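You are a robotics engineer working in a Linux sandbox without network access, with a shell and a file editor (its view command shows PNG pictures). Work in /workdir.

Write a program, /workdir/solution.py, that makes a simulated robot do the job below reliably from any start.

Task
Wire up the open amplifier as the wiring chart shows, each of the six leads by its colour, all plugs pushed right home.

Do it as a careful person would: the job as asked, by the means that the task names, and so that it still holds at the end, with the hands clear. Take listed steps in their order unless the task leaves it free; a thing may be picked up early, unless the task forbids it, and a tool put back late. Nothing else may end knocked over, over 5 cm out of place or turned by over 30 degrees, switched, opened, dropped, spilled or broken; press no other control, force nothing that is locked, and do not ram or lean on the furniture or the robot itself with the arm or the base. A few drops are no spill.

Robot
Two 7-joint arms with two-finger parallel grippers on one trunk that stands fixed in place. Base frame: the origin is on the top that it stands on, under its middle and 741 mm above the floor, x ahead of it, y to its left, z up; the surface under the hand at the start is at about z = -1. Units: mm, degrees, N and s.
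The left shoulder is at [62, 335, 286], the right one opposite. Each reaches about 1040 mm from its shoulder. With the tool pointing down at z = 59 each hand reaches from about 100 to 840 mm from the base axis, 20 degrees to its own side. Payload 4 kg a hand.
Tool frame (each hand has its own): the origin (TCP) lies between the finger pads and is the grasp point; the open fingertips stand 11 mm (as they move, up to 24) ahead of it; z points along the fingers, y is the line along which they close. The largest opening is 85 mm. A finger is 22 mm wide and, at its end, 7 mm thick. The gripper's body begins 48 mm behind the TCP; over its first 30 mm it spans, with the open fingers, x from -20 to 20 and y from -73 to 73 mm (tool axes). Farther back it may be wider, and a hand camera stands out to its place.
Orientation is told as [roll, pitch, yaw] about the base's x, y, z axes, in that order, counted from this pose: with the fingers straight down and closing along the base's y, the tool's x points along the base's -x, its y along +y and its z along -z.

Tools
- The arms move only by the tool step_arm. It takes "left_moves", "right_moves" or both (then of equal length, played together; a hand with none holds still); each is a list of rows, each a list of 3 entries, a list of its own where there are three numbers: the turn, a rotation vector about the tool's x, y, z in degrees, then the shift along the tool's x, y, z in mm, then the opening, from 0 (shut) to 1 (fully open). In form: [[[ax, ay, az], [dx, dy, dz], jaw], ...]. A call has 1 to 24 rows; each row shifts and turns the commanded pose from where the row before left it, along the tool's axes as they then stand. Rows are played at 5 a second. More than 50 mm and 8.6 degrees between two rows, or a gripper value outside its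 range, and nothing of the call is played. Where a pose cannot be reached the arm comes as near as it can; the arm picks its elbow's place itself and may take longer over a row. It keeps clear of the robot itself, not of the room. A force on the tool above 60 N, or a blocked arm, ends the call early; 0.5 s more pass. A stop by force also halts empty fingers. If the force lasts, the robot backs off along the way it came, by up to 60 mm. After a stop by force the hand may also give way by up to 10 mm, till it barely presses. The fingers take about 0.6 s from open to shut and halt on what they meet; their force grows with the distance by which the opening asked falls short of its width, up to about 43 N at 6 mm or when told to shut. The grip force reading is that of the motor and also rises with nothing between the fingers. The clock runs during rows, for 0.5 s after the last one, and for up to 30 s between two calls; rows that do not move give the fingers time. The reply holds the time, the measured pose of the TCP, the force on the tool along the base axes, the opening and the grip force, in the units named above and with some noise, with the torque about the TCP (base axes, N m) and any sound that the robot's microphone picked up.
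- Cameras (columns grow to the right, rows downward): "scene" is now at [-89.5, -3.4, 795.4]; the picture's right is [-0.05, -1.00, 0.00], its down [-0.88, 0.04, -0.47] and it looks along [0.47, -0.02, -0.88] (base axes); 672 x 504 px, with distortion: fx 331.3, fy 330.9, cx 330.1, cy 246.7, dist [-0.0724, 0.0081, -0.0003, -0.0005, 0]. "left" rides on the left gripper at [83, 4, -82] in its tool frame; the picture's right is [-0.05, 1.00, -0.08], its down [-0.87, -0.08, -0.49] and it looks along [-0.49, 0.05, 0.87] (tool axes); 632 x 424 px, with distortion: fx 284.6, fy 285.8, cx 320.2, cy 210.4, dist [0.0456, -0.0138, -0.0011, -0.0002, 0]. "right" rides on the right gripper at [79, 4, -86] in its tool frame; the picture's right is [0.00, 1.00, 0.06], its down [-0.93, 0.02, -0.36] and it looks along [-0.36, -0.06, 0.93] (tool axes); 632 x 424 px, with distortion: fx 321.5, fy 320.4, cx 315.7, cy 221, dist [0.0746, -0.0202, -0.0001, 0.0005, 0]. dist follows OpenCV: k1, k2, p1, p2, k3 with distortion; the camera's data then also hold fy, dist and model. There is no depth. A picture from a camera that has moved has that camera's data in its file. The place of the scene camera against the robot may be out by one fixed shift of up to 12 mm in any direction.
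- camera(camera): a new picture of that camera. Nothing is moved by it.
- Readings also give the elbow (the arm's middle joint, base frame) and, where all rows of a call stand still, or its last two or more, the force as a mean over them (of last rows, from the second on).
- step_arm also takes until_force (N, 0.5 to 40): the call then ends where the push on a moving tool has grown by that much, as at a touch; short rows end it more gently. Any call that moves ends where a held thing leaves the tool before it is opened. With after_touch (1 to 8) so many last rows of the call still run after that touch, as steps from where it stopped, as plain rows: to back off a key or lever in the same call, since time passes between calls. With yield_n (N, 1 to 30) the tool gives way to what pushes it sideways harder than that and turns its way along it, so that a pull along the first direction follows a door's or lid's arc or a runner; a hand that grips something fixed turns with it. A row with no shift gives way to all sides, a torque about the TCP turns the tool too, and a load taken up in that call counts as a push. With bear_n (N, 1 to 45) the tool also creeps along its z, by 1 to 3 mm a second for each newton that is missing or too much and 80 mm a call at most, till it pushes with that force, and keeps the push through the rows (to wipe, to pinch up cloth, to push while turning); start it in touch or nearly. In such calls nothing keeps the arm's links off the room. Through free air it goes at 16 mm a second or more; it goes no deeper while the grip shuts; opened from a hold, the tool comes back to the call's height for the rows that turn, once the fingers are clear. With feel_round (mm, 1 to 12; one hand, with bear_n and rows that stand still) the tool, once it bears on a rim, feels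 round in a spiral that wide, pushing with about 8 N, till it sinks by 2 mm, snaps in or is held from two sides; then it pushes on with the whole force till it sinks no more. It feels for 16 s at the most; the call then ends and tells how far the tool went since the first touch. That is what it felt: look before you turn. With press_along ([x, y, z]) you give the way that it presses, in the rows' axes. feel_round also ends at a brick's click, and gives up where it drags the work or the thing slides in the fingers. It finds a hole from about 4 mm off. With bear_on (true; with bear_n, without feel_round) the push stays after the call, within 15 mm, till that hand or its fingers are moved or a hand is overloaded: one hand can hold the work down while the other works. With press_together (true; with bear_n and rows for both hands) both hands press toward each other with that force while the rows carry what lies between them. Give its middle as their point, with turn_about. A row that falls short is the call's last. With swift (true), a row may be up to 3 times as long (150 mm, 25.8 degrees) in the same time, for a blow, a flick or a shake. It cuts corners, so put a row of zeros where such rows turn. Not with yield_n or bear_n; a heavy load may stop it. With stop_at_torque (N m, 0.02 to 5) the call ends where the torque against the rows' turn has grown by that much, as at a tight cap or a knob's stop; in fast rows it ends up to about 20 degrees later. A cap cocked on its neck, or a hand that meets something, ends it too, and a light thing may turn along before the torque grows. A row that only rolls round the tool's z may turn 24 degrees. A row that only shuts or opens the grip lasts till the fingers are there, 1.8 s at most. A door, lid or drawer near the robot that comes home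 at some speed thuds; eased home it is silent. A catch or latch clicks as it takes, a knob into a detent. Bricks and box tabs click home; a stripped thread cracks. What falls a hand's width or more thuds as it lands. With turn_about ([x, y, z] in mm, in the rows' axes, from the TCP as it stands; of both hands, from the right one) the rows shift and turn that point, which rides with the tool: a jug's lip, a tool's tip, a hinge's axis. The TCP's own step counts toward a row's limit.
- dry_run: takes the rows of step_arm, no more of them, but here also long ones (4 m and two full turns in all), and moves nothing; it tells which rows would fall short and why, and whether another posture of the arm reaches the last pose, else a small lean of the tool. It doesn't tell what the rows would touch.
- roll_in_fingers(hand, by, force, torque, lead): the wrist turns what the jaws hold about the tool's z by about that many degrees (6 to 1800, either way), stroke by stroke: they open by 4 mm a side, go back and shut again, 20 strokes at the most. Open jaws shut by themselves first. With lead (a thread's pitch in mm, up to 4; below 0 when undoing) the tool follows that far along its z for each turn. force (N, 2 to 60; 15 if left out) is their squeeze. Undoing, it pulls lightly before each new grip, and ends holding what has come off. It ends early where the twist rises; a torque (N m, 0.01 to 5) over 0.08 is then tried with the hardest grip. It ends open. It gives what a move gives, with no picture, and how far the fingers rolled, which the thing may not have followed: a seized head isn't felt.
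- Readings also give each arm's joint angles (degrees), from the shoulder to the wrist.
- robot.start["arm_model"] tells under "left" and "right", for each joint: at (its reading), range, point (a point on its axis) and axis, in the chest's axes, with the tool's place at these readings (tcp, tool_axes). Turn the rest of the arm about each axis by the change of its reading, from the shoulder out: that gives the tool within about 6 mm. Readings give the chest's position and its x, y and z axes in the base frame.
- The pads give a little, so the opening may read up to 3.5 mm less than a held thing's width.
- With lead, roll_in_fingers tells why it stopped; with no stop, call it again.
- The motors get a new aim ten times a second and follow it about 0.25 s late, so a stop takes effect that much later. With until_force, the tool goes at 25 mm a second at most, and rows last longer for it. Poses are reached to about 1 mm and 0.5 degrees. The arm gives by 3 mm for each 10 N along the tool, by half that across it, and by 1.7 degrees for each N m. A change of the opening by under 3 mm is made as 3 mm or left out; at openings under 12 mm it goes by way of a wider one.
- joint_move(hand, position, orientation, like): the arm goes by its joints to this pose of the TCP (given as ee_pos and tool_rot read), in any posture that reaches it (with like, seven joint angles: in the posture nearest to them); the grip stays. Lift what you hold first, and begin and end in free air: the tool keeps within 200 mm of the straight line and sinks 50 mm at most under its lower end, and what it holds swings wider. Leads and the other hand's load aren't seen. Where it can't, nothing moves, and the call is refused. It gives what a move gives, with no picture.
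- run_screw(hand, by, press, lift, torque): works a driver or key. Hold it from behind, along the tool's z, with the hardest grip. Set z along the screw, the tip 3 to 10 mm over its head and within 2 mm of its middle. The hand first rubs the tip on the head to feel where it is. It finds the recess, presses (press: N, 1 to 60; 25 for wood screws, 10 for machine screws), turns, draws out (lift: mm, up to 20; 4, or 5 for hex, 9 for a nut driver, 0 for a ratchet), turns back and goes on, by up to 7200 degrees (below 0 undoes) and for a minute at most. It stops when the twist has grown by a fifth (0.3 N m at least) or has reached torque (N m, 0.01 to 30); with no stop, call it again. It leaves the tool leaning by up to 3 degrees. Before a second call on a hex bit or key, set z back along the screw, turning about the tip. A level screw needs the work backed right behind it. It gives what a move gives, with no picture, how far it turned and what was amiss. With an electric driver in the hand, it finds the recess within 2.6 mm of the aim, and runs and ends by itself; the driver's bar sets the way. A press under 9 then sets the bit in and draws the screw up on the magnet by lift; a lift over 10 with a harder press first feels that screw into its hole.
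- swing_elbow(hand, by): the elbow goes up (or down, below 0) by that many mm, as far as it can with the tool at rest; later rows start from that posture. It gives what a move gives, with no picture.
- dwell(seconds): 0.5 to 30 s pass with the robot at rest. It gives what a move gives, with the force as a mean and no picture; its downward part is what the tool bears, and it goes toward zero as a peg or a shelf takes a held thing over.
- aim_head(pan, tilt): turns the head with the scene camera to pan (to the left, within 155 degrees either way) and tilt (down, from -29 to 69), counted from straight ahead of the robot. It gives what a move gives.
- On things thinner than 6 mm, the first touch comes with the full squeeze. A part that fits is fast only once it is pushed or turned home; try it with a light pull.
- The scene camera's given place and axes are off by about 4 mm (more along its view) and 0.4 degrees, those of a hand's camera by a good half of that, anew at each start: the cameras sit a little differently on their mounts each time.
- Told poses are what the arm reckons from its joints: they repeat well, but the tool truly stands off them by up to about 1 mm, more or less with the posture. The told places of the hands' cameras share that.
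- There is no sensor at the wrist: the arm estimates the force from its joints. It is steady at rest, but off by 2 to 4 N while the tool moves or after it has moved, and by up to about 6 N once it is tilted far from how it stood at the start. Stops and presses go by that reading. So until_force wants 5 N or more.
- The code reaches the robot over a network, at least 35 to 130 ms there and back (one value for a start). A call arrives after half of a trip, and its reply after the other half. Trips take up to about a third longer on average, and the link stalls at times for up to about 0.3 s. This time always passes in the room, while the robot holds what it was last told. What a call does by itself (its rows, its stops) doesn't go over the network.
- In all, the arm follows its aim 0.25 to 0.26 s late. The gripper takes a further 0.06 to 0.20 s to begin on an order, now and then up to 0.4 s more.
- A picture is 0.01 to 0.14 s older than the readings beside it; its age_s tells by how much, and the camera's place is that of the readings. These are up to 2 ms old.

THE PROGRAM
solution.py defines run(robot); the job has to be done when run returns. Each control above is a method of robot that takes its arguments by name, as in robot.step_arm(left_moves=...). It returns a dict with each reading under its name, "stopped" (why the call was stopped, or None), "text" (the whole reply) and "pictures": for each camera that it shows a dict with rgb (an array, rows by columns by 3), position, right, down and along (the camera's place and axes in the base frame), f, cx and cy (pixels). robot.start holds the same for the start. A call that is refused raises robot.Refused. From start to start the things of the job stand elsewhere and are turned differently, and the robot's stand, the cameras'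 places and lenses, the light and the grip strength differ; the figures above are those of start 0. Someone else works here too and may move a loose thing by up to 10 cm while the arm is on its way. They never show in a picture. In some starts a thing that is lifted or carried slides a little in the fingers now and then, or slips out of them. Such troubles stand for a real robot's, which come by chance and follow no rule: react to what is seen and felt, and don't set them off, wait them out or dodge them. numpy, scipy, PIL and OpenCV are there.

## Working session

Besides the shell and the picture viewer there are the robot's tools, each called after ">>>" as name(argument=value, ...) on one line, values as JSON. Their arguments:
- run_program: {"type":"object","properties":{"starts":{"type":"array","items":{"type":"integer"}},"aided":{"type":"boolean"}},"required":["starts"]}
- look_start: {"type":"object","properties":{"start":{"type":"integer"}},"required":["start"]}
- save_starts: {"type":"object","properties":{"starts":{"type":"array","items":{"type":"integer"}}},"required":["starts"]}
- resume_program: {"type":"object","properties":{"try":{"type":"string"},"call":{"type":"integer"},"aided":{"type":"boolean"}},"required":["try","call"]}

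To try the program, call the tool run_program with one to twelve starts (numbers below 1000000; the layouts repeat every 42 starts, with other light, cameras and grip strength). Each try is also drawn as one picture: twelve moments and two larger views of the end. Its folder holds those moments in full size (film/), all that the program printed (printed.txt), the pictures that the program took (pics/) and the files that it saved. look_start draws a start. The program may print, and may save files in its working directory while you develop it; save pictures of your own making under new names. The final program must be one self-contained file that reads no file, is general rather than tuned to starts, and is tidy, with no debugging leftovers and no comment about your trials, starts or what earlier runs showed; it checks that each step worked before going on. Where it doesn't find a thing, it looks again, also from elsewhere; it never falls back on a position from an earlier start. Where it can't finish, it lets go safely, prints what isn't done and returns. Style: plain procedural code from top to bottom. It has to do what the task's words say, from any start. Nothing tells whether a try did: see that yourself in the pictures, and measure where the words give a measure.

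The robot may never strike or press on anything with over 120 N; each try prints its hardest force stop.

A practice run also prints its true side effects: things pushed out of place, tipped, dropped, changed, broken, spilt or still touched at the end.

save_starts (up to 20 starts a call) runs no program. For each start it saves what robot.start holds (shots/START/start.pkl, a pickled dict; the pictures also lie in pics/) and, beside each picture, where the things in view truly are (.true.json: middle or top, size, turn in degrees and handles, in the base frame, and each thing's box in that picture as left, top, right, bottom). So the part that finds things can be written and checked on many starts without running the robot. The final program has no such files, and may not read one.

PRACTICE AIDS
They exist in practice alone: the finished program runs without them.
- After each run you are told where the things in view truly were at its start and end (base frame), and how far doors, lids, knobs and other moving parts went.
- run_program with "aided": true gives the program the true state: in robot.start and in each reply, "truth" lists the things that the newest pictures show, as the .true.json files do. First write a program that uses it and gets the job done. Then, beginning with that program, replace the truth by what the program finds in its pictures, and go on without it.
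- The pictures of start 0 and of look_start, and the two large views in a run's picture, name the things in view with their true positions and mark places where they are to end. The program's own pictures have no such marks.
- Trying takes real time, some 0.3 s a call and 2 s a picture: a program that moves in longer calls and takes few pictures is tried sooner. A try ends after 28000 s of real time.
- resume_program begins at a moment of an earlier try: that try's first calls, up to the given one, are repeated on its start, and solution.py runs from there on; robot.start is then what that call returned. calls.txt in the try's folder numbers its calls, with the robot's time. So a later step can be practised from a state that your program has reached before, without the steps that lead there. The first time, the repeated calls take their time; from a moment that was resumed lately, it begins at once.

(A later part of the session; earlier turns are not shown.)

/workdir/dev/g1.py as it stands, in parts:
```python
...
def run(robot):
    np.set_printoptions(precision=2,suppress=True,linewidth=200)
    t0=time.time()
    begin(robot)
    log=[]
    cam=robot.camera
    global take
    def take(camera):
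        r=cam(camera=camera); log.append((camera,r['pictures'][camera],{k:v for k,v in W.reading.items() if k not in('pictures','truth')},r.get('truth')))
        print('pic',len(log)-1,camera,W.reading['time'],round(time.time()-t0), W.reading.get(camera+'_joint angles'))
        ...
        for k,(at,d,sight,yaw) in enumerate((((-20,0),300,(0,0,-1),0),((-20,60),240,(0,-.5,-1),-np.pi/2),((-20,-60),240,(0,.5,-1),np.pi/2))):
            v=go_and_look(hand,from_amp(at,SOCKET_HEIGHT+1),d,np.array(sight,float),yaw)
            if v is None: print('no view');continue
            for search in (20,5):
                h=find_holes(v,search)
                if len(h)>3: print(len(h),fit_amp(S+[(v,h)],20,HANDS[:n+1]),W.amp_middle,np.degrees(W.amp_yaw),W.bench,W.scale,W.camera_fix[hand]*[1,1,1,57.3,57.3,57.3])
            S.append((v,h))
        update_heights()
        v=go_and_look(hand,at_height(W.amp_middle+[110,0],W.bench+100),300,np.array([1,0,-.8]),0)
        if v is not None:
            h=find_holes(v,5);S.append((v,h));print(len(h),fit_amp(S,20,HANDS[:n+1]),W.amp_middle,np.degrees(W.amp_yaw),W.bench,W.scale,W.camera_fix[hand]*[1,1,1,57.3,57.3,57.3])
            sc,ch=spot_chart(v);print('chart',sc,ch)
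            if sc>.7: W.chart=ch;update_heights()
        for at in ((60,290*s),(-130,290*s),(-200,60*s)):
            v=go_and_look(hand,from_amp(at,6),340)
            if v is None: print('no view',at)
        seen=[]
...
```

View /workdir/dev/m.png

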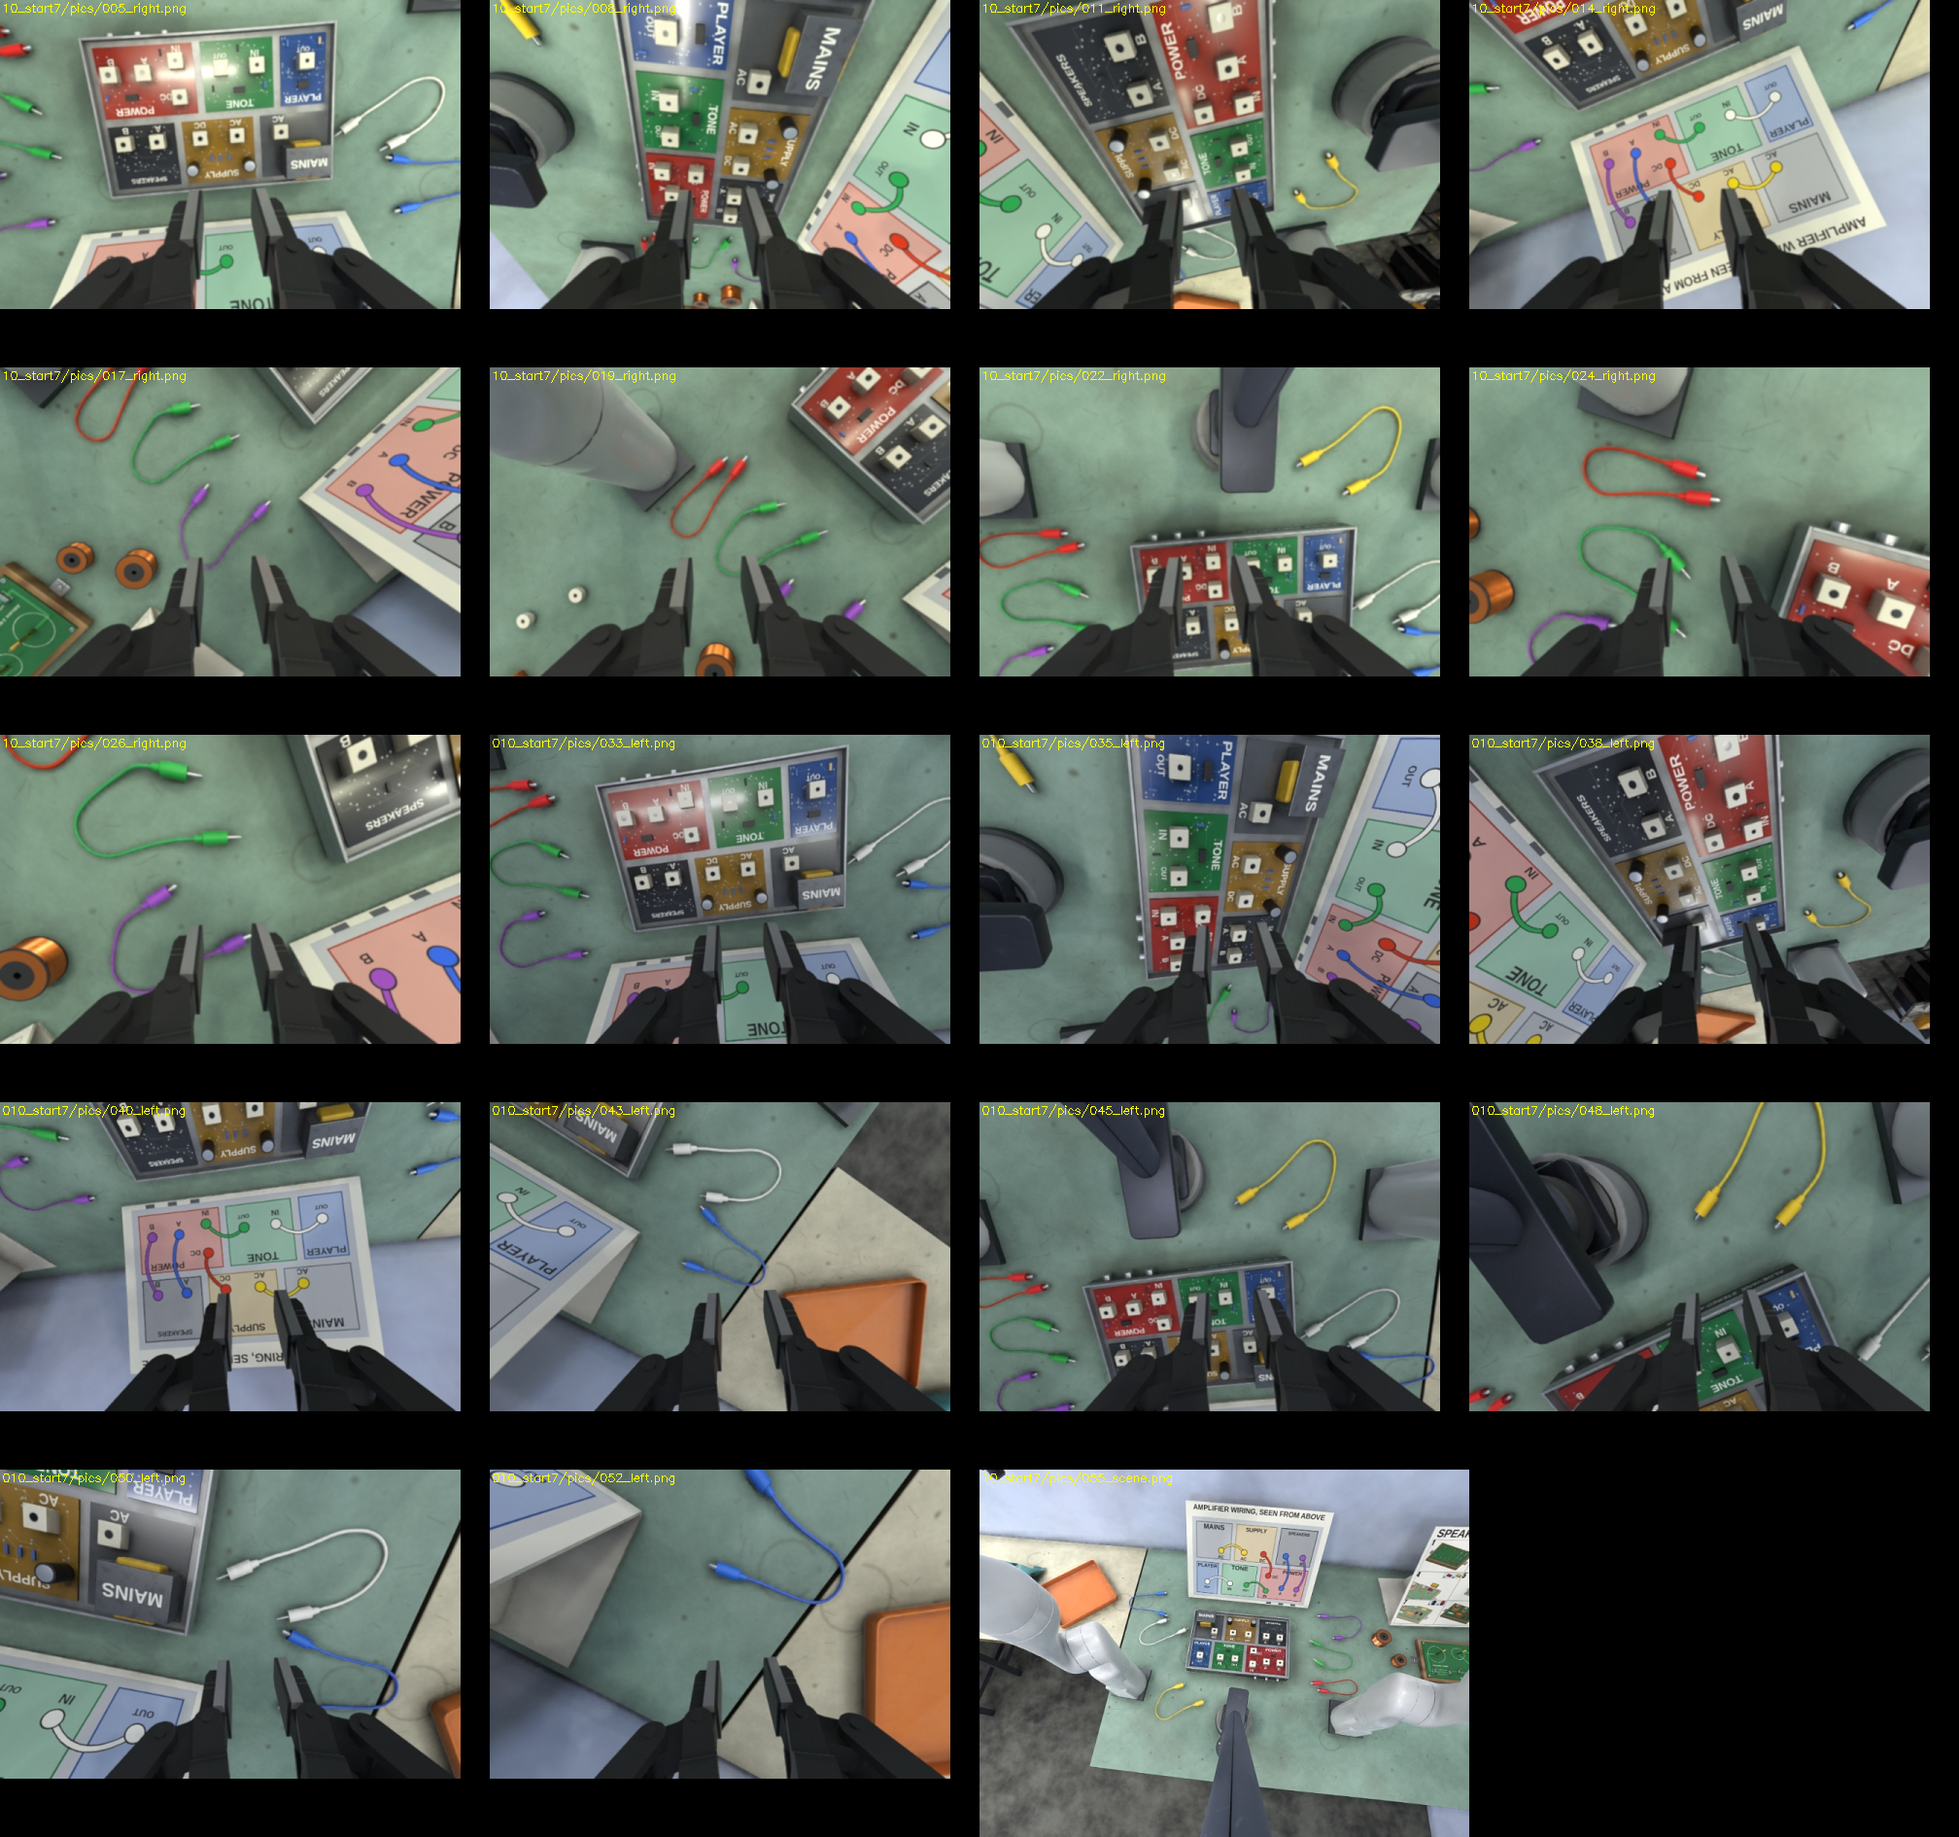

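View /workdir/dev/m1.png

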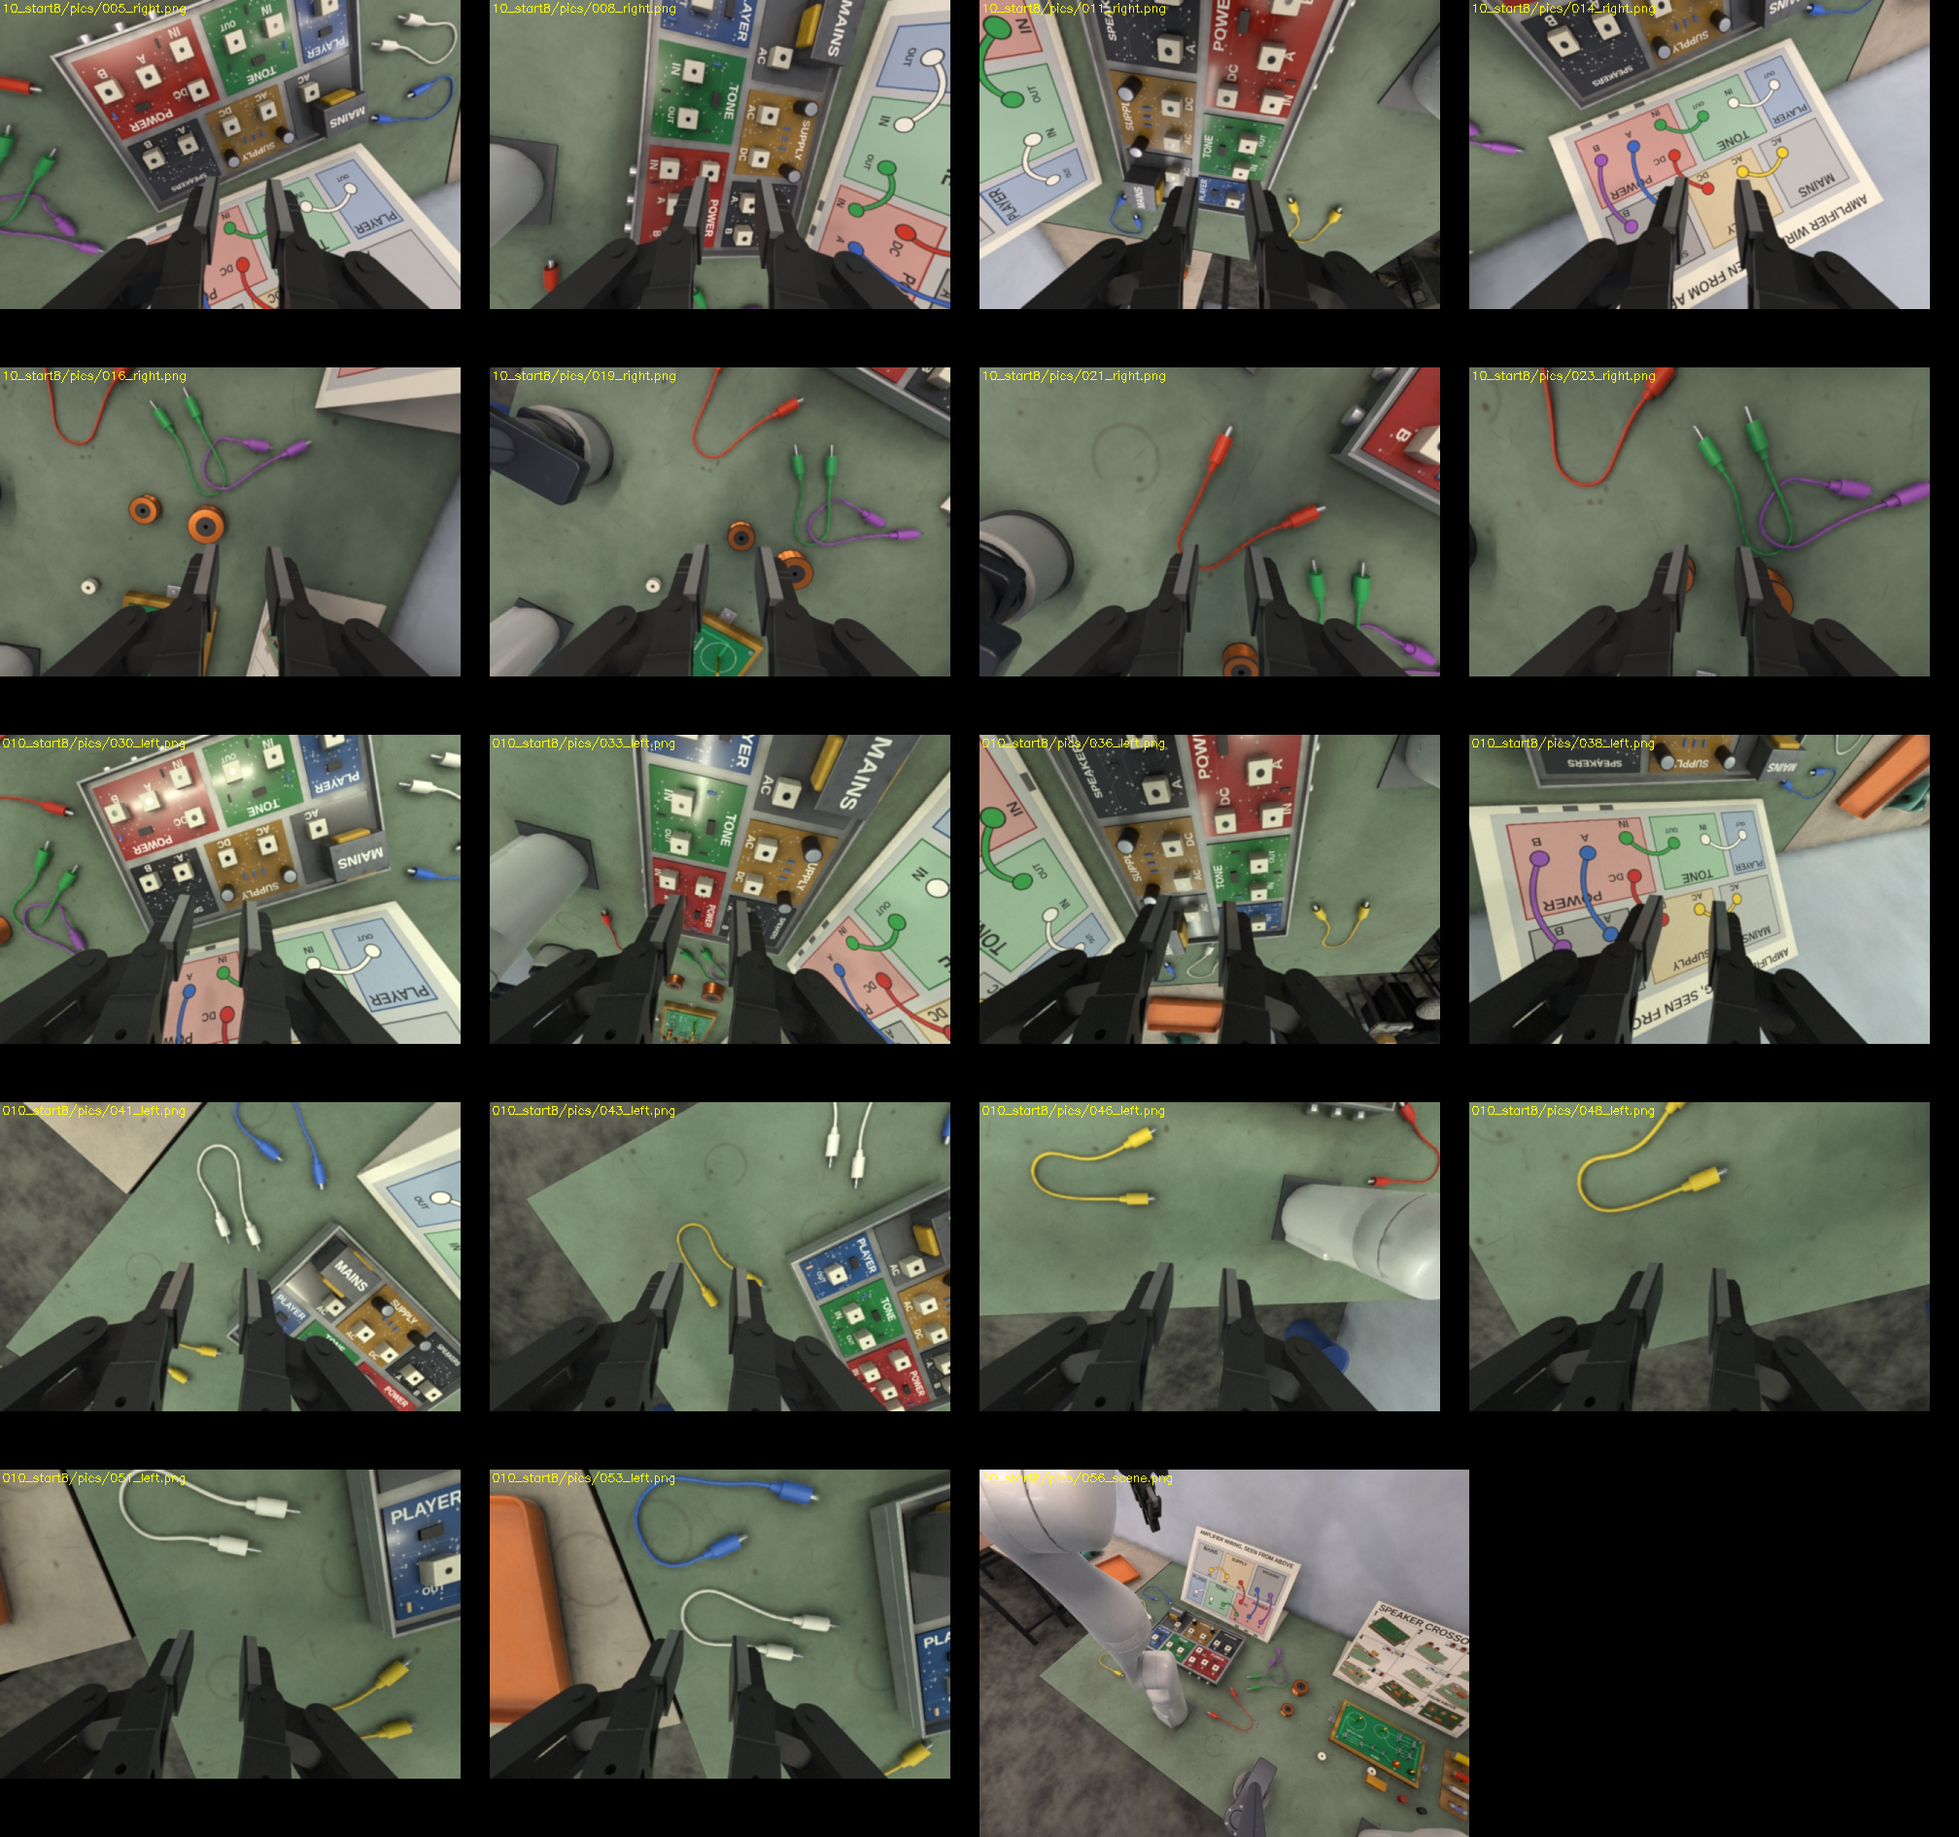

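```bash
cd /workdir && sed -i 's/        set_gap(hand,26)\n//; /set_gap(hand,26)/d; s/at_height(W.amp_middle+\[110,0\],W.bench+100),300/at_height(W.amp_middle+[110,0],W.bench+140),270/' dev/g1.py && python - <<'E'
s=open('dev/g1.py').read()
s=s.replace("    np.set_printoptions","    import builtins,io\n    out=open('log.txt','w')\n    def print(*a): builtins.print(*a,file=out,flush=True)\n    np.set_printoptions")
open('dev/g1.py','w').write(s)
E
cat src/*.py dev/g1.py > solution.py
```

```text
(no output)
```

>>> run_program(starts=[1,2,4,6,10,12,13,15,16,17,18,50], aided=true)

```text
start 1: the program ran to its end; ended at 131 s after 44 calls; force stops 0; side effects: none; picture: runs/011_start1/film.png
truly, at the start (base frame, mm): yellow lead middle [149.0, 197.0, -1.0]; yellow plug middle [151.0, 111.0, 3.0], turned 69.0 degrees; yellow plug middle [245.0, 175.0, 3.0], turned -120.0 degrees; red lead middle [255.0, -382.0, -1.0]; red plug middle [215.0, -304.0, 3.0], turned 3.0 degrees; red plug middle [278.0, -315.0, 3.0], turned -163.0 degrees; white lead middle [366.0, 278.0, -1.0]; white plug middle [370.0, 200.0, 3.0], turned 27.0 degrees; white plug middle [440.0, 222.0, 3.0], turned -139.0 degrees; green lead middle [383.0, -305.0, -1.0]; green plug middle [312.0, -285.0, 3.0], turned -158.0 degrees; green plug middle [323.0, -239.0, 3.0], turned 60.0 degrees; blue lead middle [542.0, 324.0, -1.0]; blue plug middle [476.0, 263.0, 3.0], turned -36.0 degrees; blue plug middle [581.0, 246.0, 3.0], turned -168.0 degrees; purple lead middle [497.0, -329.0, -1.0]
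truly, at the end (base frame, mm): yellow lead middle [149.0, 197.0, -1.0]; yellow plug middle [151.0, 111.0, 3.0], turned 69.0 degrees; yellow plug middle [245.0, 175.0, 3.0], turned -120.0 degrees; red lead middle [255.0, -382.0, -1.0]; red plug middle [215.0, -304.0, 3.0], turned 3.0 degrees; red plug middle [278.0, -315.0, 3.0], turned -163.0 degrees; white lead middle [366.0, 278.0, -1.0]; white plug middle [370.0, 200.0, 3.0], turned 27.0 degrees; white plug middle [440.0, 222.0, 3.0], turned -139.0 degrees; green lead middle [383.0, -305.0, -1.0]; green plug middle [312.0, -285.0, 3.0], turned -158.0 degrees; green plug middle [323.0, -239.0, 3.0], turned 60.0 degrees; blue lead middle [542.0, 324.0, -1.0]; blue plug middle [476.0, 263.0, 3.0], turned -36.0 degrees; blue plug middle [581.0, 246.0, 3.0], turned -168.0 degrees; purple lead middle [497.0, -329.0, -1.0]

start 2: the program ran to its end; ended at 106 s after 41 calls; force stops 0; side effects: none; picture: runs/011_start2/film.png
truly, at the start (base frame, mm): yellow lead middle [372.0, 285.0, -4.0]; yellow plug middle [310.0, 256.0, 0.0], turned -34.0 degrees; yellow plug middle [333.0, 209.0, 0.0], turned 96.0 degrees; red lead middle [160.0, -196.0, -4.0]; red plug middle [101.0, -154.0, 0.0], turned -149.0 degrees; red plug middle [170.0, -105.0, 0.0], turned -7.0 degrees; white lead middle [405.0, 279.0, -1.0]; white plug middle [435.0, 203.0, 0.0], turned -1.0 degrees; white plug middle [416.0, 210.0, 0.0], turned 3.0 degrees; green lead middle [316.0, -320.0, -4.0]; green plug middle [308.0, -223.0, 0.0], turned 132.0 degrees; green plug middle [363.0, -280.0, 0.0], turned -172.0 degrees; blue lead middle [456.0, 307.0, -4.0]; blue plug middle [468.0, 223.0, 0.0], turned -172.0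 degrees; blue plug middle [493.0, 249.0, 0.0], turned 14.0 degrees; purple lead middle [451.0, -335.0, -4.0]
truly, at the end (base frame, mm): yellow lead middle [372.0, 285.0, -4.0]; yellow plug middle [310.0, 256.0, 0.0], turned -34.0 degrees; yellow plug middle [333.0, 209.0, 0.0], turned 96.0 degrees; red lead middle [160.0, -196.0, -4.0]; red plug middle [101.0, -154.0, 0.0], turned -149.0 degrees; red plug middle [170.0, -105.0, 0.0], turned -7.0 degrees; white lead middle [405.0, 279.0, -1.0]; white plug middle [435.0, 203.0, 0.0], turned -1.0 degrees; white plug middle [416.0, 210.0, 0.0], turned 3.0 degrees; green lead middle [316.0, -320.0, -4.0]; green plug middle [308.0, -223.0, 0.0], turned 132.0 degrees; green plug middle [363.0, -280.0, 0.0], turned -172.0 degrees; blue lead middle [456.0, 307.0, -4.0]; blue plug middle [468.0, 223.0, 0.0], turned -172.0 degrees; blue plug middle [493.0, 249.0, 0.0], turned 14.0 degrees; purple lead middle [451.0, -335.0, -4.0]

start 4: the program ran to its end; ended at 131 s after 42 calls; force stops 0; side effects: none; picture: runs/011_start4/film.png
truly, at the start (base frame, mm): yellow lead middle [206.0, 319.0, -1.0]; yellow plug middle [124.0, 261.0, 3.0], turned -44.0 degrees; yellow plug middle [225.0, 251.0, 3.0], turned 133.0 degrees; red lead middle [143.0, -186.0, -1.0]; red plug middle [85.0, -126.0, 3.0], turned 173.0 degrees; red plug middle [177.0, -106.0, 3.0], turned 57.0 degrees; white lead middle [391.0, 288.0, -1.0]; white plug middle [344.0, 237.0, 3.0], turned 151.0 degrees; white plug middle [376.0, 203.0, 3.0], turned 0.0 degrees; green lead middle [337.0, -259.0, -1.0]; green plug middle [292.0, -203.0, 3.0], turned 111.0 degrees; green plug middle [346.0, -168.0, 3.0], turned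 28.0 degrees; blue lead middle [446.0, 324.0, 1.0]; blue plug middle [417.0, 235.0, 3.0], turned -12.0 degrees; blue plug middle [510.0, 277.0, 3.0], turned 21.0 degrees; purple lead middle [428.0, -286.0, -1.0]
truly, at the end (base frame, mm): yellow lead middle [206.0, 319.0, -1.0]; yellow plug middle [124.0, 261.0, 3.0], turned -44.0 degrees; yellow plug middle [225.0, 251.0, 3.0], turned 133.0 degrees; red lead middle [143.0, -186.0, -1.0]; red plug middle [85.0, -126.0, 3.0], turned 173.0 degrees; red plug middle [177.0, -106.0, 3.0], turned 57.0 degrees; white lead middle [391.0, 288.0, -1.0]; white plug middle [344.0, 237.0, 3.0], turned 151.0 degrees; white plug middle [376.0, 203.0, 3.0], turned 0.0 degrees; green lead middle [337.0, -259.0, -1.0]; green plug middle [292.0, -203.0, 3.0], turned 111.0 degrees; green plug middle [346.0, -168.0, 3.0], turned 28.0 degrees; blue lead middle [446.0, 324.0, 1.0]; blue plug middle [417.0, 235.0, 3.0], turned -12.0 degrees; blue plug middle [510.0, 277.0, 3.0], turned 21.0 degrees; purple lead middle [428.0, -286.0, -1.0]

start 6: the program ran to its end; ended at 101 s after 42 calls; force stops 0; side effects: none; picture: runs/011_start6/film.png
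truly, at the start (base frame, mm): yellow lead middle [180.0, 288.0, -7.0]; yellow plug middle [125.0, 229.0, -3.0], turned -25.0 degrees; yellow plug middle [197.0, 214.0, -3.0], turned -162.0 degrees; red lead middle [82.0, -178.0, -6.0]; red plug middle [101.0, -125.0, -3.0], turned -51.0 degrees; red plug middle [126.0, -105.0, -3.0], turned 153.0 degrees; white lead middle [285.0, 315.0, -7.0]; white plug middle [288.0, 239.0, -3.0], turned 144.0 degrees; white plug middle [326.0, 248.0, -3.0], turned 177.0 degrees; green lead middle [456.0, -250.0, -5.0]; green plug middle [390.0, -187.0, -3.0], turned 49.0 degrees; green plug middle [415.0, -257.0, -3.0], turned 41.0 degrees; blue lead middle [455.0, 303.0, -6.0]; blue plug middle [436.0, 221.0, -3.0], turned -23.0 degrees; blue plug middle [423.0, 261.0, -3.0], turned 176.0 degrees; purple lead middle [506.0, -208.0, -5.0]
truly, at the end (base frame, mm): yellow lead middle [180.0, 288.0, -7.0]; yellow plug middle [125.0, 229.0, -3.0], turned -25.0 degrees; yellow plug middle [197.0, 214.0, -3.0], turned -162.0 degrees; red lead middle [82.0, -178.0, -6.0]; red plug middle [101.0, -125.0, -3.0], turned -51.0 degrees; red plug middle [126.0, -105.0, -3.0], turned 153.0 degrees; white lead middle [285.0, 315.0, -7.0]; white plug middle [288.0, 239.0, -3.0], turned 144.0 degrees; white plug middle [326.0, 248.0, -3.0], turned 177.0 degrees; green lead middle [456.0, -250.0, -5.0]; green plug middle [390.0, -187.0, -3.0], turned 49.0 degrees; green plug middle [415.0, -257.0, -3.0], turned 41.0 degrees; blue lead middle [455.0, 303.0, -6.0]; blue plug middle [436.0, 221.0, -3.0], turned -23.0 degrees; blue plug middle [423.0, 261.0, -3.0], turned 176.0 degrees; purple lead middle [506.0, -208.0, -5.0]

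start 10: the program ran to its end; ended at 105 s after 44 calls; force stops 0; side effects: none; picture: runs/011_start10/film.png
truly, at the start (base frame, mm): red lead middle [262.0, -28.0, -3.0]; red plug middle [188.0, -9.0, 1.0], turned -105.0 degrees; red plug middle [238.0, 56.0, 1.0], turned 29.0 degrees; white lead middle [288.0, 558.0, -3.0]; white plug middle [224.0, 483.0, 1.0], turned 121.0 degrees; white plug middle [343.0, 490.0, 1.0], turned -165.0 degrees; green lead middle [409.0, -69.0, 1.0]; green plug middle [341.0, -81.0, 1.0], turned 72.0 degrees; green plug middle [328.0, -27.0, 1.0], turned 72.0 degrees; blue lead middle [377.0, 536.0, -3.0]; blue plug middle [402.0, 453.0, 1.0], turned 42.0 degrees; blue plug middle [434.0, 495.0, 1.0], turned -154.0 degrees; purple lead middle [477.0, -94.0, -2.0]; purple plug middle [452.0, -33.0, 1.0], turned 166.0 degrees; purple plug middle [514.0, -14.0, 1.0], turned 15.0 degrees; wiring chart middle [571.0, 254.0, 120.0], turned -86.0 degrees
truly, at the end (base frame, mm): yellow lead middle [104.0, 472.0, -3.0]; yellow plug middle [138.0, 398.0, 1.0], turned 50.0 degrees; yellow plug middle [171.0, 436.0, 1.0], turned -157.0 degrees; red lead middle [262.0, -28.0, -3.0]; red plug middle [188.0, -9.0, 1.0], turned -105.0 degrees; red plug middle [238.0, 56.0, 1.0], turned 29.0 degrees; white lead middle [288.0, 558.0, -3.0]; white plug middle [224.0, 483.0, 1.0], turned 121.0 degrees; white plug middle [343.0, 490.0, 1.0], turned -165.0 degrees; green lead middle [409.0, -69.0, 1.0]; green plug middle [341.0, -81.0, 1.0], turned 72.0 degrees; green plug middle [328.0, -27.0, 1.0], turned 72.0 degrees; blue lead middle [377.0, 536.0, -3.0]; blue plug middle [402.0, 453.0, 1.0], turned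 42.0 degrees; blue plug middle [434.0, 495.0, 1.0], turned -154.0 degrees; purple lead middle [477.0, -94.0, -2.0]

start 12: the program ran to its end; ended at 100 s after 40 calls; force stops 0; side effects: none; picture: runs/011_start12/film.png
truly, at the start (base frame, mm): red lead middle [142.0, 28.0, 1.0]; red plug middle [101.0, 91.0, 5.0], turned 91.0 degrees; red plug middle [143.0, 112.0, 5.0], turned 17.0 degrees; white lead middle [351.0, 537.0, 1.0]; white plug middle [306.0, 476.0, 5.0], turned -20.0 degrees; white plug middle [362.0, 455.0, 5.0], turned -161.0 degrees; green lead middle [363.0, -66.0, 1.0]; green plug middle [311.0, -24.0, 5.0], turned -154.0 degrees; green plug middle [322.0, 18.0, 5.0], turned 105.0 degrees; blue lead middle [409.0, 593.0, 1.0]; blue plug middle [388.0, 531.0, 5.0], turned 145.0 degrees; blue plug middle [399.0, 508.0, 5.0], turned 163.0 degrees; purple lead middle [432.0, -53.0, 1.0]; purple plug middle [388.0, 36.0, 5.0], turned -169.0 degrees; purple plug middle [480.0, -2.0, 5.0], turned -161.0 degrees; open amplifier middle [328.0, 245.0, 31.0], turned -81.0 degrees
truly, at the end (base frame, mm): yellow lead middle [136.0, 574.0, 1.0]; yellow plug middle [110.0, 492.0, 5.0], turned -162.0 degrees; yellow plug middle [204.0, 518.0, 5.0], turned -176.0 degrees; red lead middle [142.0, 28.0, 1.0]; red plug middle [101.0, 91.0, 5.0], turned 91.0 degrees; red plug middle [143.0, 112.0, 5.0], turned 17.0 degrees; white lead middle [351.0, 537.0, 1.0]; white plug middle [306.0, 476.0, 5.0], turned -20.0 degrees; white plug middle [362.0, 455.0, 5.0], turned -161.0 degrees; green lead middle [363.0, -66.0, 1.0]; green plug middle [311.0, -24.0, 5.0], turned -154.0 degrees; green plug middle [322.0, 18.0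, 5.0], turned 105.0 degrees; blue lead middle [409.0, 593.0, 1.0]; blue plug middle [388.0, 531.0, 5.0], turned 145.0 degrees; blue plug middle [399.0, 508.0, 5.0], turned 163.0 degrees; purple lead middle [432.0, -53.0, 1.0]

start 13: the program ran to its end; ended at 105 s after 41 calls; force stops 0; side effects: none; picture: runs/011_start13/film.png
truly, at the start (base frame, mm): yellow lead middle [155.0, 140.0, -4.0]; yellow plug middle [127.0, 68.0, 0.0], turned 154.0 degrees; yellow plug middle [147.0, 71.0, 0.0], turned -12.0 degrees; red lead middle [108.0, -227.0, -4.0]; red plug middle [59.0, -152.0, 0.0], turned 75.0 degrees; red plug middle [161.0, -164.0, 0.0], turned -11.0 degrees; white lead middle [378.0, 319.0, -4.0]; white plug middle [332.0, 256.0, 0.0], turned -180.0 degrees; white plug middle [408.0, 236.0, 0.0], turned -178.0 degrees; green lead middle [262.0, -309.0, -4.0]; green plug middle [288.0, -254.0, 0.0], turned 118.0 degrees; green plug middle [321.0, -243.0, 0.0], turned -27.0 degrees; blue lead middle [507.0, 291.0, -4.0]; blue plug middle [462.0, 238.0, 0.0], turned -45.0 degrees; blue plug middle [476.0, 221.0, 0.0], turned -22.0 degrees; purple lead middle [447.0, -290.0, -4.0]
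truly, at the end (base frame, mm): yellow lead middle [155.0, 140.0, -4.0]; yellow plug middle [127.0, 68.0, 0.0], turned 154.0 degrees; yellow plug middle [147.0, 71.0, 0.0], turned -12.0 degrees; red lead middle [108.0, -227.0, -4.0]; red plug middle [59.0, -152.0, 0.0], turned 75.0 degrees; red plug middle [161.0, -164.0, 0.0], turned -11.0 degrees; white lead middle [378.0, 319.0, -4.0]; white plug middle [332.0, 256.0, 0.0], turned -180.0 degrees; white plug middle [408.0, 236.0, 0.0], turned -178.0 degrees; green lead middle [262.0, -309.0, -4.0]; green plug middle [288.0, -254.0, 0.0], turned 118.0 degrees; green plug middle [321.0, -243.0, 0.0], turned -27.0 degrees; blue lead middle [507.0, 291.0, -4.0]; blue plug middle [462.0, 238.0, 0.0], turned -45.0 degrees; blue plug middle [476.0, 221.0, 0.0], turned -22.0 degrees; purple lead middle [447.0, -290.0, -4.0]

start 15: the program ran to its end; ended at 108 s after 38 calls; force stops 0; side effects: none; picture: runs/011_start15/film.png
truly, at the start (base frame, mm): yellow lead middle [45.0, 167.0, 2.0]; yellow plug middle [59.0, 82.0, 5.0], turned 45.0 degrees; yellow plug middle [59.0, 117.0, 5.0], turned -21.0 degrees; red lead middle [224.0, -287.0, 3.0]; red plug middle [173.0, -227.0, 5.0], turned 26.0 degrees; red plug middle [209.0, -211.0, 5.0], turned 26.0 degrees; white lead middle [247.0, 316.0, 2.0]; white plug middle [219.0, 251.0, 5.0], turned -149.0 degrees; white plug middle [301.0, 237.0, 5.0], turned 33.0 degrees; green lead middle [279.0, -288.0, 4.0]; green plug middle [268.0, -236.0, 5.0], turned -154.0 degrees; green plug middle [262.0, -203.0, 5.0], turned -153.0 degrees; blue lead middle [344.0, 328.0, 2.0]; blue plug middle [358.0, 250.0, 5.0], turned 42.0 degrees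; blue plug middle [380.0, 266.0, 5.0], turned 175.0 degrees; purple lead middle [400.0, -299.0, 2.0]
truly, at the end (base frame, mm): yellow lead middle [45.0, 167.0, 2.0]; yellow plug middle [59.0, 82.0, 5.0], turned 45.0 degrees; yellow plug middle [59.0, 117.0, 5.0], turned -21.0 degrees; red lead middle [224.0, -287.0, 3.0]; red plug middle [173.0, -227.0, 5.0], turned 26.0 degrees; red plug middle [209.0, -211.0, 5.0], turned 26.0 degrees; white lead middle [247.0, 316.0, 2.0]; white plug middle [219.0, 251.0, 5.0], turned -149.0 degrees; white plug middle [301.0, 237.0, 5.0], turned 33.0 degrees; green lead middle [279.0, -288.0, 4.0]; green plug middle [268.0, -236.0, 5.0], turned -154.0 degrees; green plug middle [262.0, -203.0, 5.0], turned -153.0 degrees; blue lead middle [344.0, 328.0, 2.0]; blue plug middle [358.0, 250.0, 5.0], turned 42.0 degrees; blue plug middle [380.0, 266.0, 5.0], turned 175.0 degrees; purple lead middle [400.0, -299.0, 2.0]

start 16: the program ran to its end; ended at 130 s after 42 calls; force stops 0; side effects: none; picture: runs/011_start16/film.png
truly, at the start (base frame, mm): yellow lead middle [176.0, 276.0, -1.0]; yellow plug middle [153.0, 199.0, 3.0], turned 9.0 degrees; yellow plug middle [250.0, 217.0, 3.0], turned -142.0 degrees; red lead middle [192.0, -292.0, 6.0]; red plug middle [212.0, -213.0, 3.0], turned -176.0 degrees; red plug middle [198.0, -234.0, 3.0], turned -174.0 degrees; white lead middle [285.0, 262.0, -1.0]; white plug middle [308.0, 213.0, 3.0], turned -131.0 degrees; white plug middle [348.0, 191.0, 3.0], turned -150.0 degrees; green lead middle [322.0, -348.0, -1.0]; green plug middle [318.0, -245.0, 3.0], turned 173.0 degrees; green plug middle [388.0, -318.0, 3.0], turned -28.0 degrees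; blue lead middle [481.0, 379.0, -1.0]; blue plug middle [435.0, 311.0, 3.0], turned 164.0 degrees; blue plug middle [506.0, 304.0, 3.0], turned -29.0 degrees; purple lead middle [470.0, -284.0, -1.0]
truly, at the end (base frame, mm): yellow lead middle [176.0, 276.0, -1.0]; yellow plug middle [153.0, 199.0, 3.0], turned 9.0 degrees; yellow plug middle [250.0, 217.0, 3.0], turned -142.0 degrees; red lead middle [192.0, -292.0, 6.0]; red plug middle [212.0, -213.0, 3.0], turned -176.0 degrees; red plug middle [198.0, -234.0, 3.0], turned -174.0 degrees; white lead middle [285.0, 262.0, -1.0]; white plug middle [308.0, 213.0, 3.0], turned -131.0 degrees; white plug middle [348.0, 191.0, 3.0], turned -150.0 degrees; green lead middle [322.0, -348.0, -1.0]; green plug middle [318.0, -245.0, 3.0], turned 173.0 degrees; green plug middle [388.0, -318.0, 3.0], turned -28.0 degrees; blue lead middle [481.0, 379.0, -1.0]; blue plug middle [435.0, 311.0, 3.0], turned 164.0 degrees; blue plug middle [506.0, 304.0, 3.0], turned -29.0 degrees; purple lead middle [470.0, -284.0, -1.0]

start 17: the program ran to its end; ended at 116 s after 43 calls; force stops 0; side effects: none; picture: runs/011_start17/film.png
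truly, at the start (base frame, mm): yellow lead middle [266.0, 265.0, -2.0]; yellow plug middle [200.0, 220.0, 2.0], turned -40.0 degrees; yellow plug middle [290.0, 173.0, 2.0], turned -179.0 degrees; red lead middle [96.0, -143.0, -2.0]; red plug middle [116.0, -82.0, 2.0], turned -50.0 degrees; red plug middle [145.0, -78.0, 2.0], turned -2.0 degrees; white lead middle [381.0, 237.0, -2.0]; white plug middle [369.0, 163.0, 2.0], turned -12.0 degrees; white plug middle [387.0, 158.0, 2.0], turned 164.0 degrees; green lead middle [318.0, -316.0, -2.0]; green plug middle [328.0, -238.0, 2.0], turned 126.0 degrees; green plug middle [393.0, -267.0, 2.0], turned -38.0 degrees; blue lead middle [455.0, 273.0, -2.0]; blue plug middle [462.0, 180.0, 2.0], turned 16.0 degrees; blue plug middle [474.0, 224.0, 2.0], turned -5.0 degrees; purple lead middle [456.0, -402.0, -2.0]
truly, at the end (base frame, mm): yellow lead middle [266.0, 265.0, -2.0]; yellow plug middle [200.0, 220.0, 2.0], turned -40.0 degrees; yellow plug middle [290.0, 173.0, 2.0], turned -179.0 degrees; red lead middle [96.0, -143.0, -2.0]; red plug middle [116.0, -82.0, 2.0], turned -50.0 degrees; red plug middle [145.0, -78.0, 2.0], turned -2.0 degrees; white lead middle [381.0, 237.0, -2.0]; white plug middle [369.0, 163.0, 2.0], turned -12.0 degrees; white plug middle [387.0, 158.0, 2.0], turned 164.0 degrees; green lead middle [318.0, -316.0, -2.0]; green plug middle [328.0, -238.0, 2.0], turned 126.0 degrees; green plug middle [393.0, -267.0, 2.0], turned -38.0 degrees; blue lead middle [455.0, 273.0, -2.0]; blue plug middle [462.0, 180.0, 2.0], turned 16.0 degrees; blue plug middle [474.0, 224.0, 2.0], turned -5.0 degrees; purple lead middle [456.0, -402.0, -2.0]

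start 18: the program ran to its end; ended at 110 s after 42 calls; force stops 0; side effects: none; picture: runs/011_start18/film.png
truly, at the start (base frame, mm): yellow lead middle [320.0, 283.0, -6.0]; yellow plug middle [284.0, 206.0, -3.0], turned 1.0 degrees; yellow plug middle [382.0, 221.0, -3.0], turned -146.0 degrees; red lead middle [226.0, -261.0, -6.0]; red plug middle [182.0, -221.0, -3.0], turned -10.0 degrees; red plug middle [240.0, -166.0, -3.0], turned 13.0 degrees; white lead middle [458.0, 333.0, -6.0]; white plug middle [398.0, 297.0, -3.0], turned 168.0 degrees; white plug middle [453.0, 239.0, -3.0], turned 152.0 degrees; green lead middle [288.0, -208.0, -6.0]; green plug middle [349.0, -140.0, -3.0], turned 122.0 degrees; green plug middle [325.0, -178.0, -3.0], turned 163.0 degrees; blue lead middle [526.0, 356.0, -6.0]; blue plug middle [512.0, 286.0, -3.0], turned 168.0 degrees; blue plug middle [580.0, 285.0, -3.0], turned -158.0 degrees; purple lead middle [453.0, -314.0, -6.0]
truly, at the end (base frame, mm): yellow lead middle [320.0, 283.0, -6.0]; yellow plug middle [284.0, 206.0, -3.0], turned 1.0 degrees; yellow plug middle [382.0, 221.0, -3.0], turned -146.0 degrees; red lead middle [226.0, -261.0, -6.0]; red plug middle [182.0, -221.0, -3.0], turned -10.0 degrees; red plug middle [240.0, -166.0, -3.0], turned 13.0 degrees; white lead middle [458.0, 333.0, -6.0]; white plug middle [398.0, 297.0, -3.0], turned 168.0 degrees; white plug middle [453.0, 239.0, -3.0], turned 152.0 degrees; green lead middle [288.0, -208.0, -6.0]; green plug middle [349.0, -140.0, -3.0], turned 122.0 degrees; green plug middle [325.0, -178.0, -3.0], turned 163.0 degrees; blue lead middle [526.0, 356.0, -6.0]; blue plug middle [512.0, 286.0,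 -3.0], turned 168.0 degrees; blue plug middle [580.0, 285.0, -3.0], turned -158.0 degrees; purple lead middle [453.0, -314.0, -6.0]

start 50: the program ran to its end; ended at 91 s after 41 calls; force stops 0; side effects: none; picture: runs/011_start50/film.png
truly, at the start (base frame, mm): yellow lead middle [78.0, 662.0, 0.0]; yellow plug middle [58.0, 590.0, 4.0], turned 15.0 degrees; yellow plug middle [132.0, 589.0, 4.0], turned -147.0 degrees; red lead middle [165.0, 137.0, 0.0]; red plug middle [124.0, 215.0, 4.0], turned -175.0 degrees; red plug middle [229.0, 204.0, 4.0], turned -29.0 degrees; white lead middle [346.0, 768.0, 0.0]; white plug middle [299.0, 720.0, 4.0], turned -24.0 degrees; white plug middle [322.0, 679.0, 4.0], turned 156.0 degrees; green lead middle [349.0, 102.0, 1.0]; green plug middle [283.0, 154.0, 4.0], turned 55.0 degrees; green plug middle [322.0, 176.0, 4.0], turned 23.0 degrees; blue lead middle [453.0, 781.0, 0.0]; blue plug middle [416.0, 750.0, 4.0], turned -173.0 degrees; blue plug middle [444.0, 681.0, 4.0], turned 152.0 degrees; purple lead middle [390.0, 110.0, 2.0]
truly, at the end (base frame, mm): yellow lead middle [78.0, 662.0, 0.0]; yellow plug middle [58.0, 590.0, 4.0], turned 15.0 degrees; red lead middle [165.0, 137.0, 0.0]; red plug middle [124.0, 215.0, 4.0], turned -175.0 degrees; red plug middle [229.0, 204.0, 4.0], turned -29.0 degrees; white lead middle [346.0, 768.0, 0.0]; white plug middle [299.0, 720.0, 4.0], turned -24.0 degrees; white plug middle [322.0, 679.0, 4.0], turned 156.0 degrees; green lead middle [349.0, 102.0, 1.0]; green plug middle [283.0, 154.0, 4.0], turned 55.0 degrees; green plug middle [322.0, 176.0, 4.0], turned 23.0 degrees; blue lead middle [453.0, 781.0, 0.0]; blue plug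 middle [416.0, 750.0, 4.0], turned -173.0 degrees; blue plug middle [444.0, 681.0, 4.0], turned 152.0 degrees; purple lead middle [390.0, 110.0, 2.0]; purple plug middle [422.0, 145.0, 5.0], turned 131.0 degrees
```

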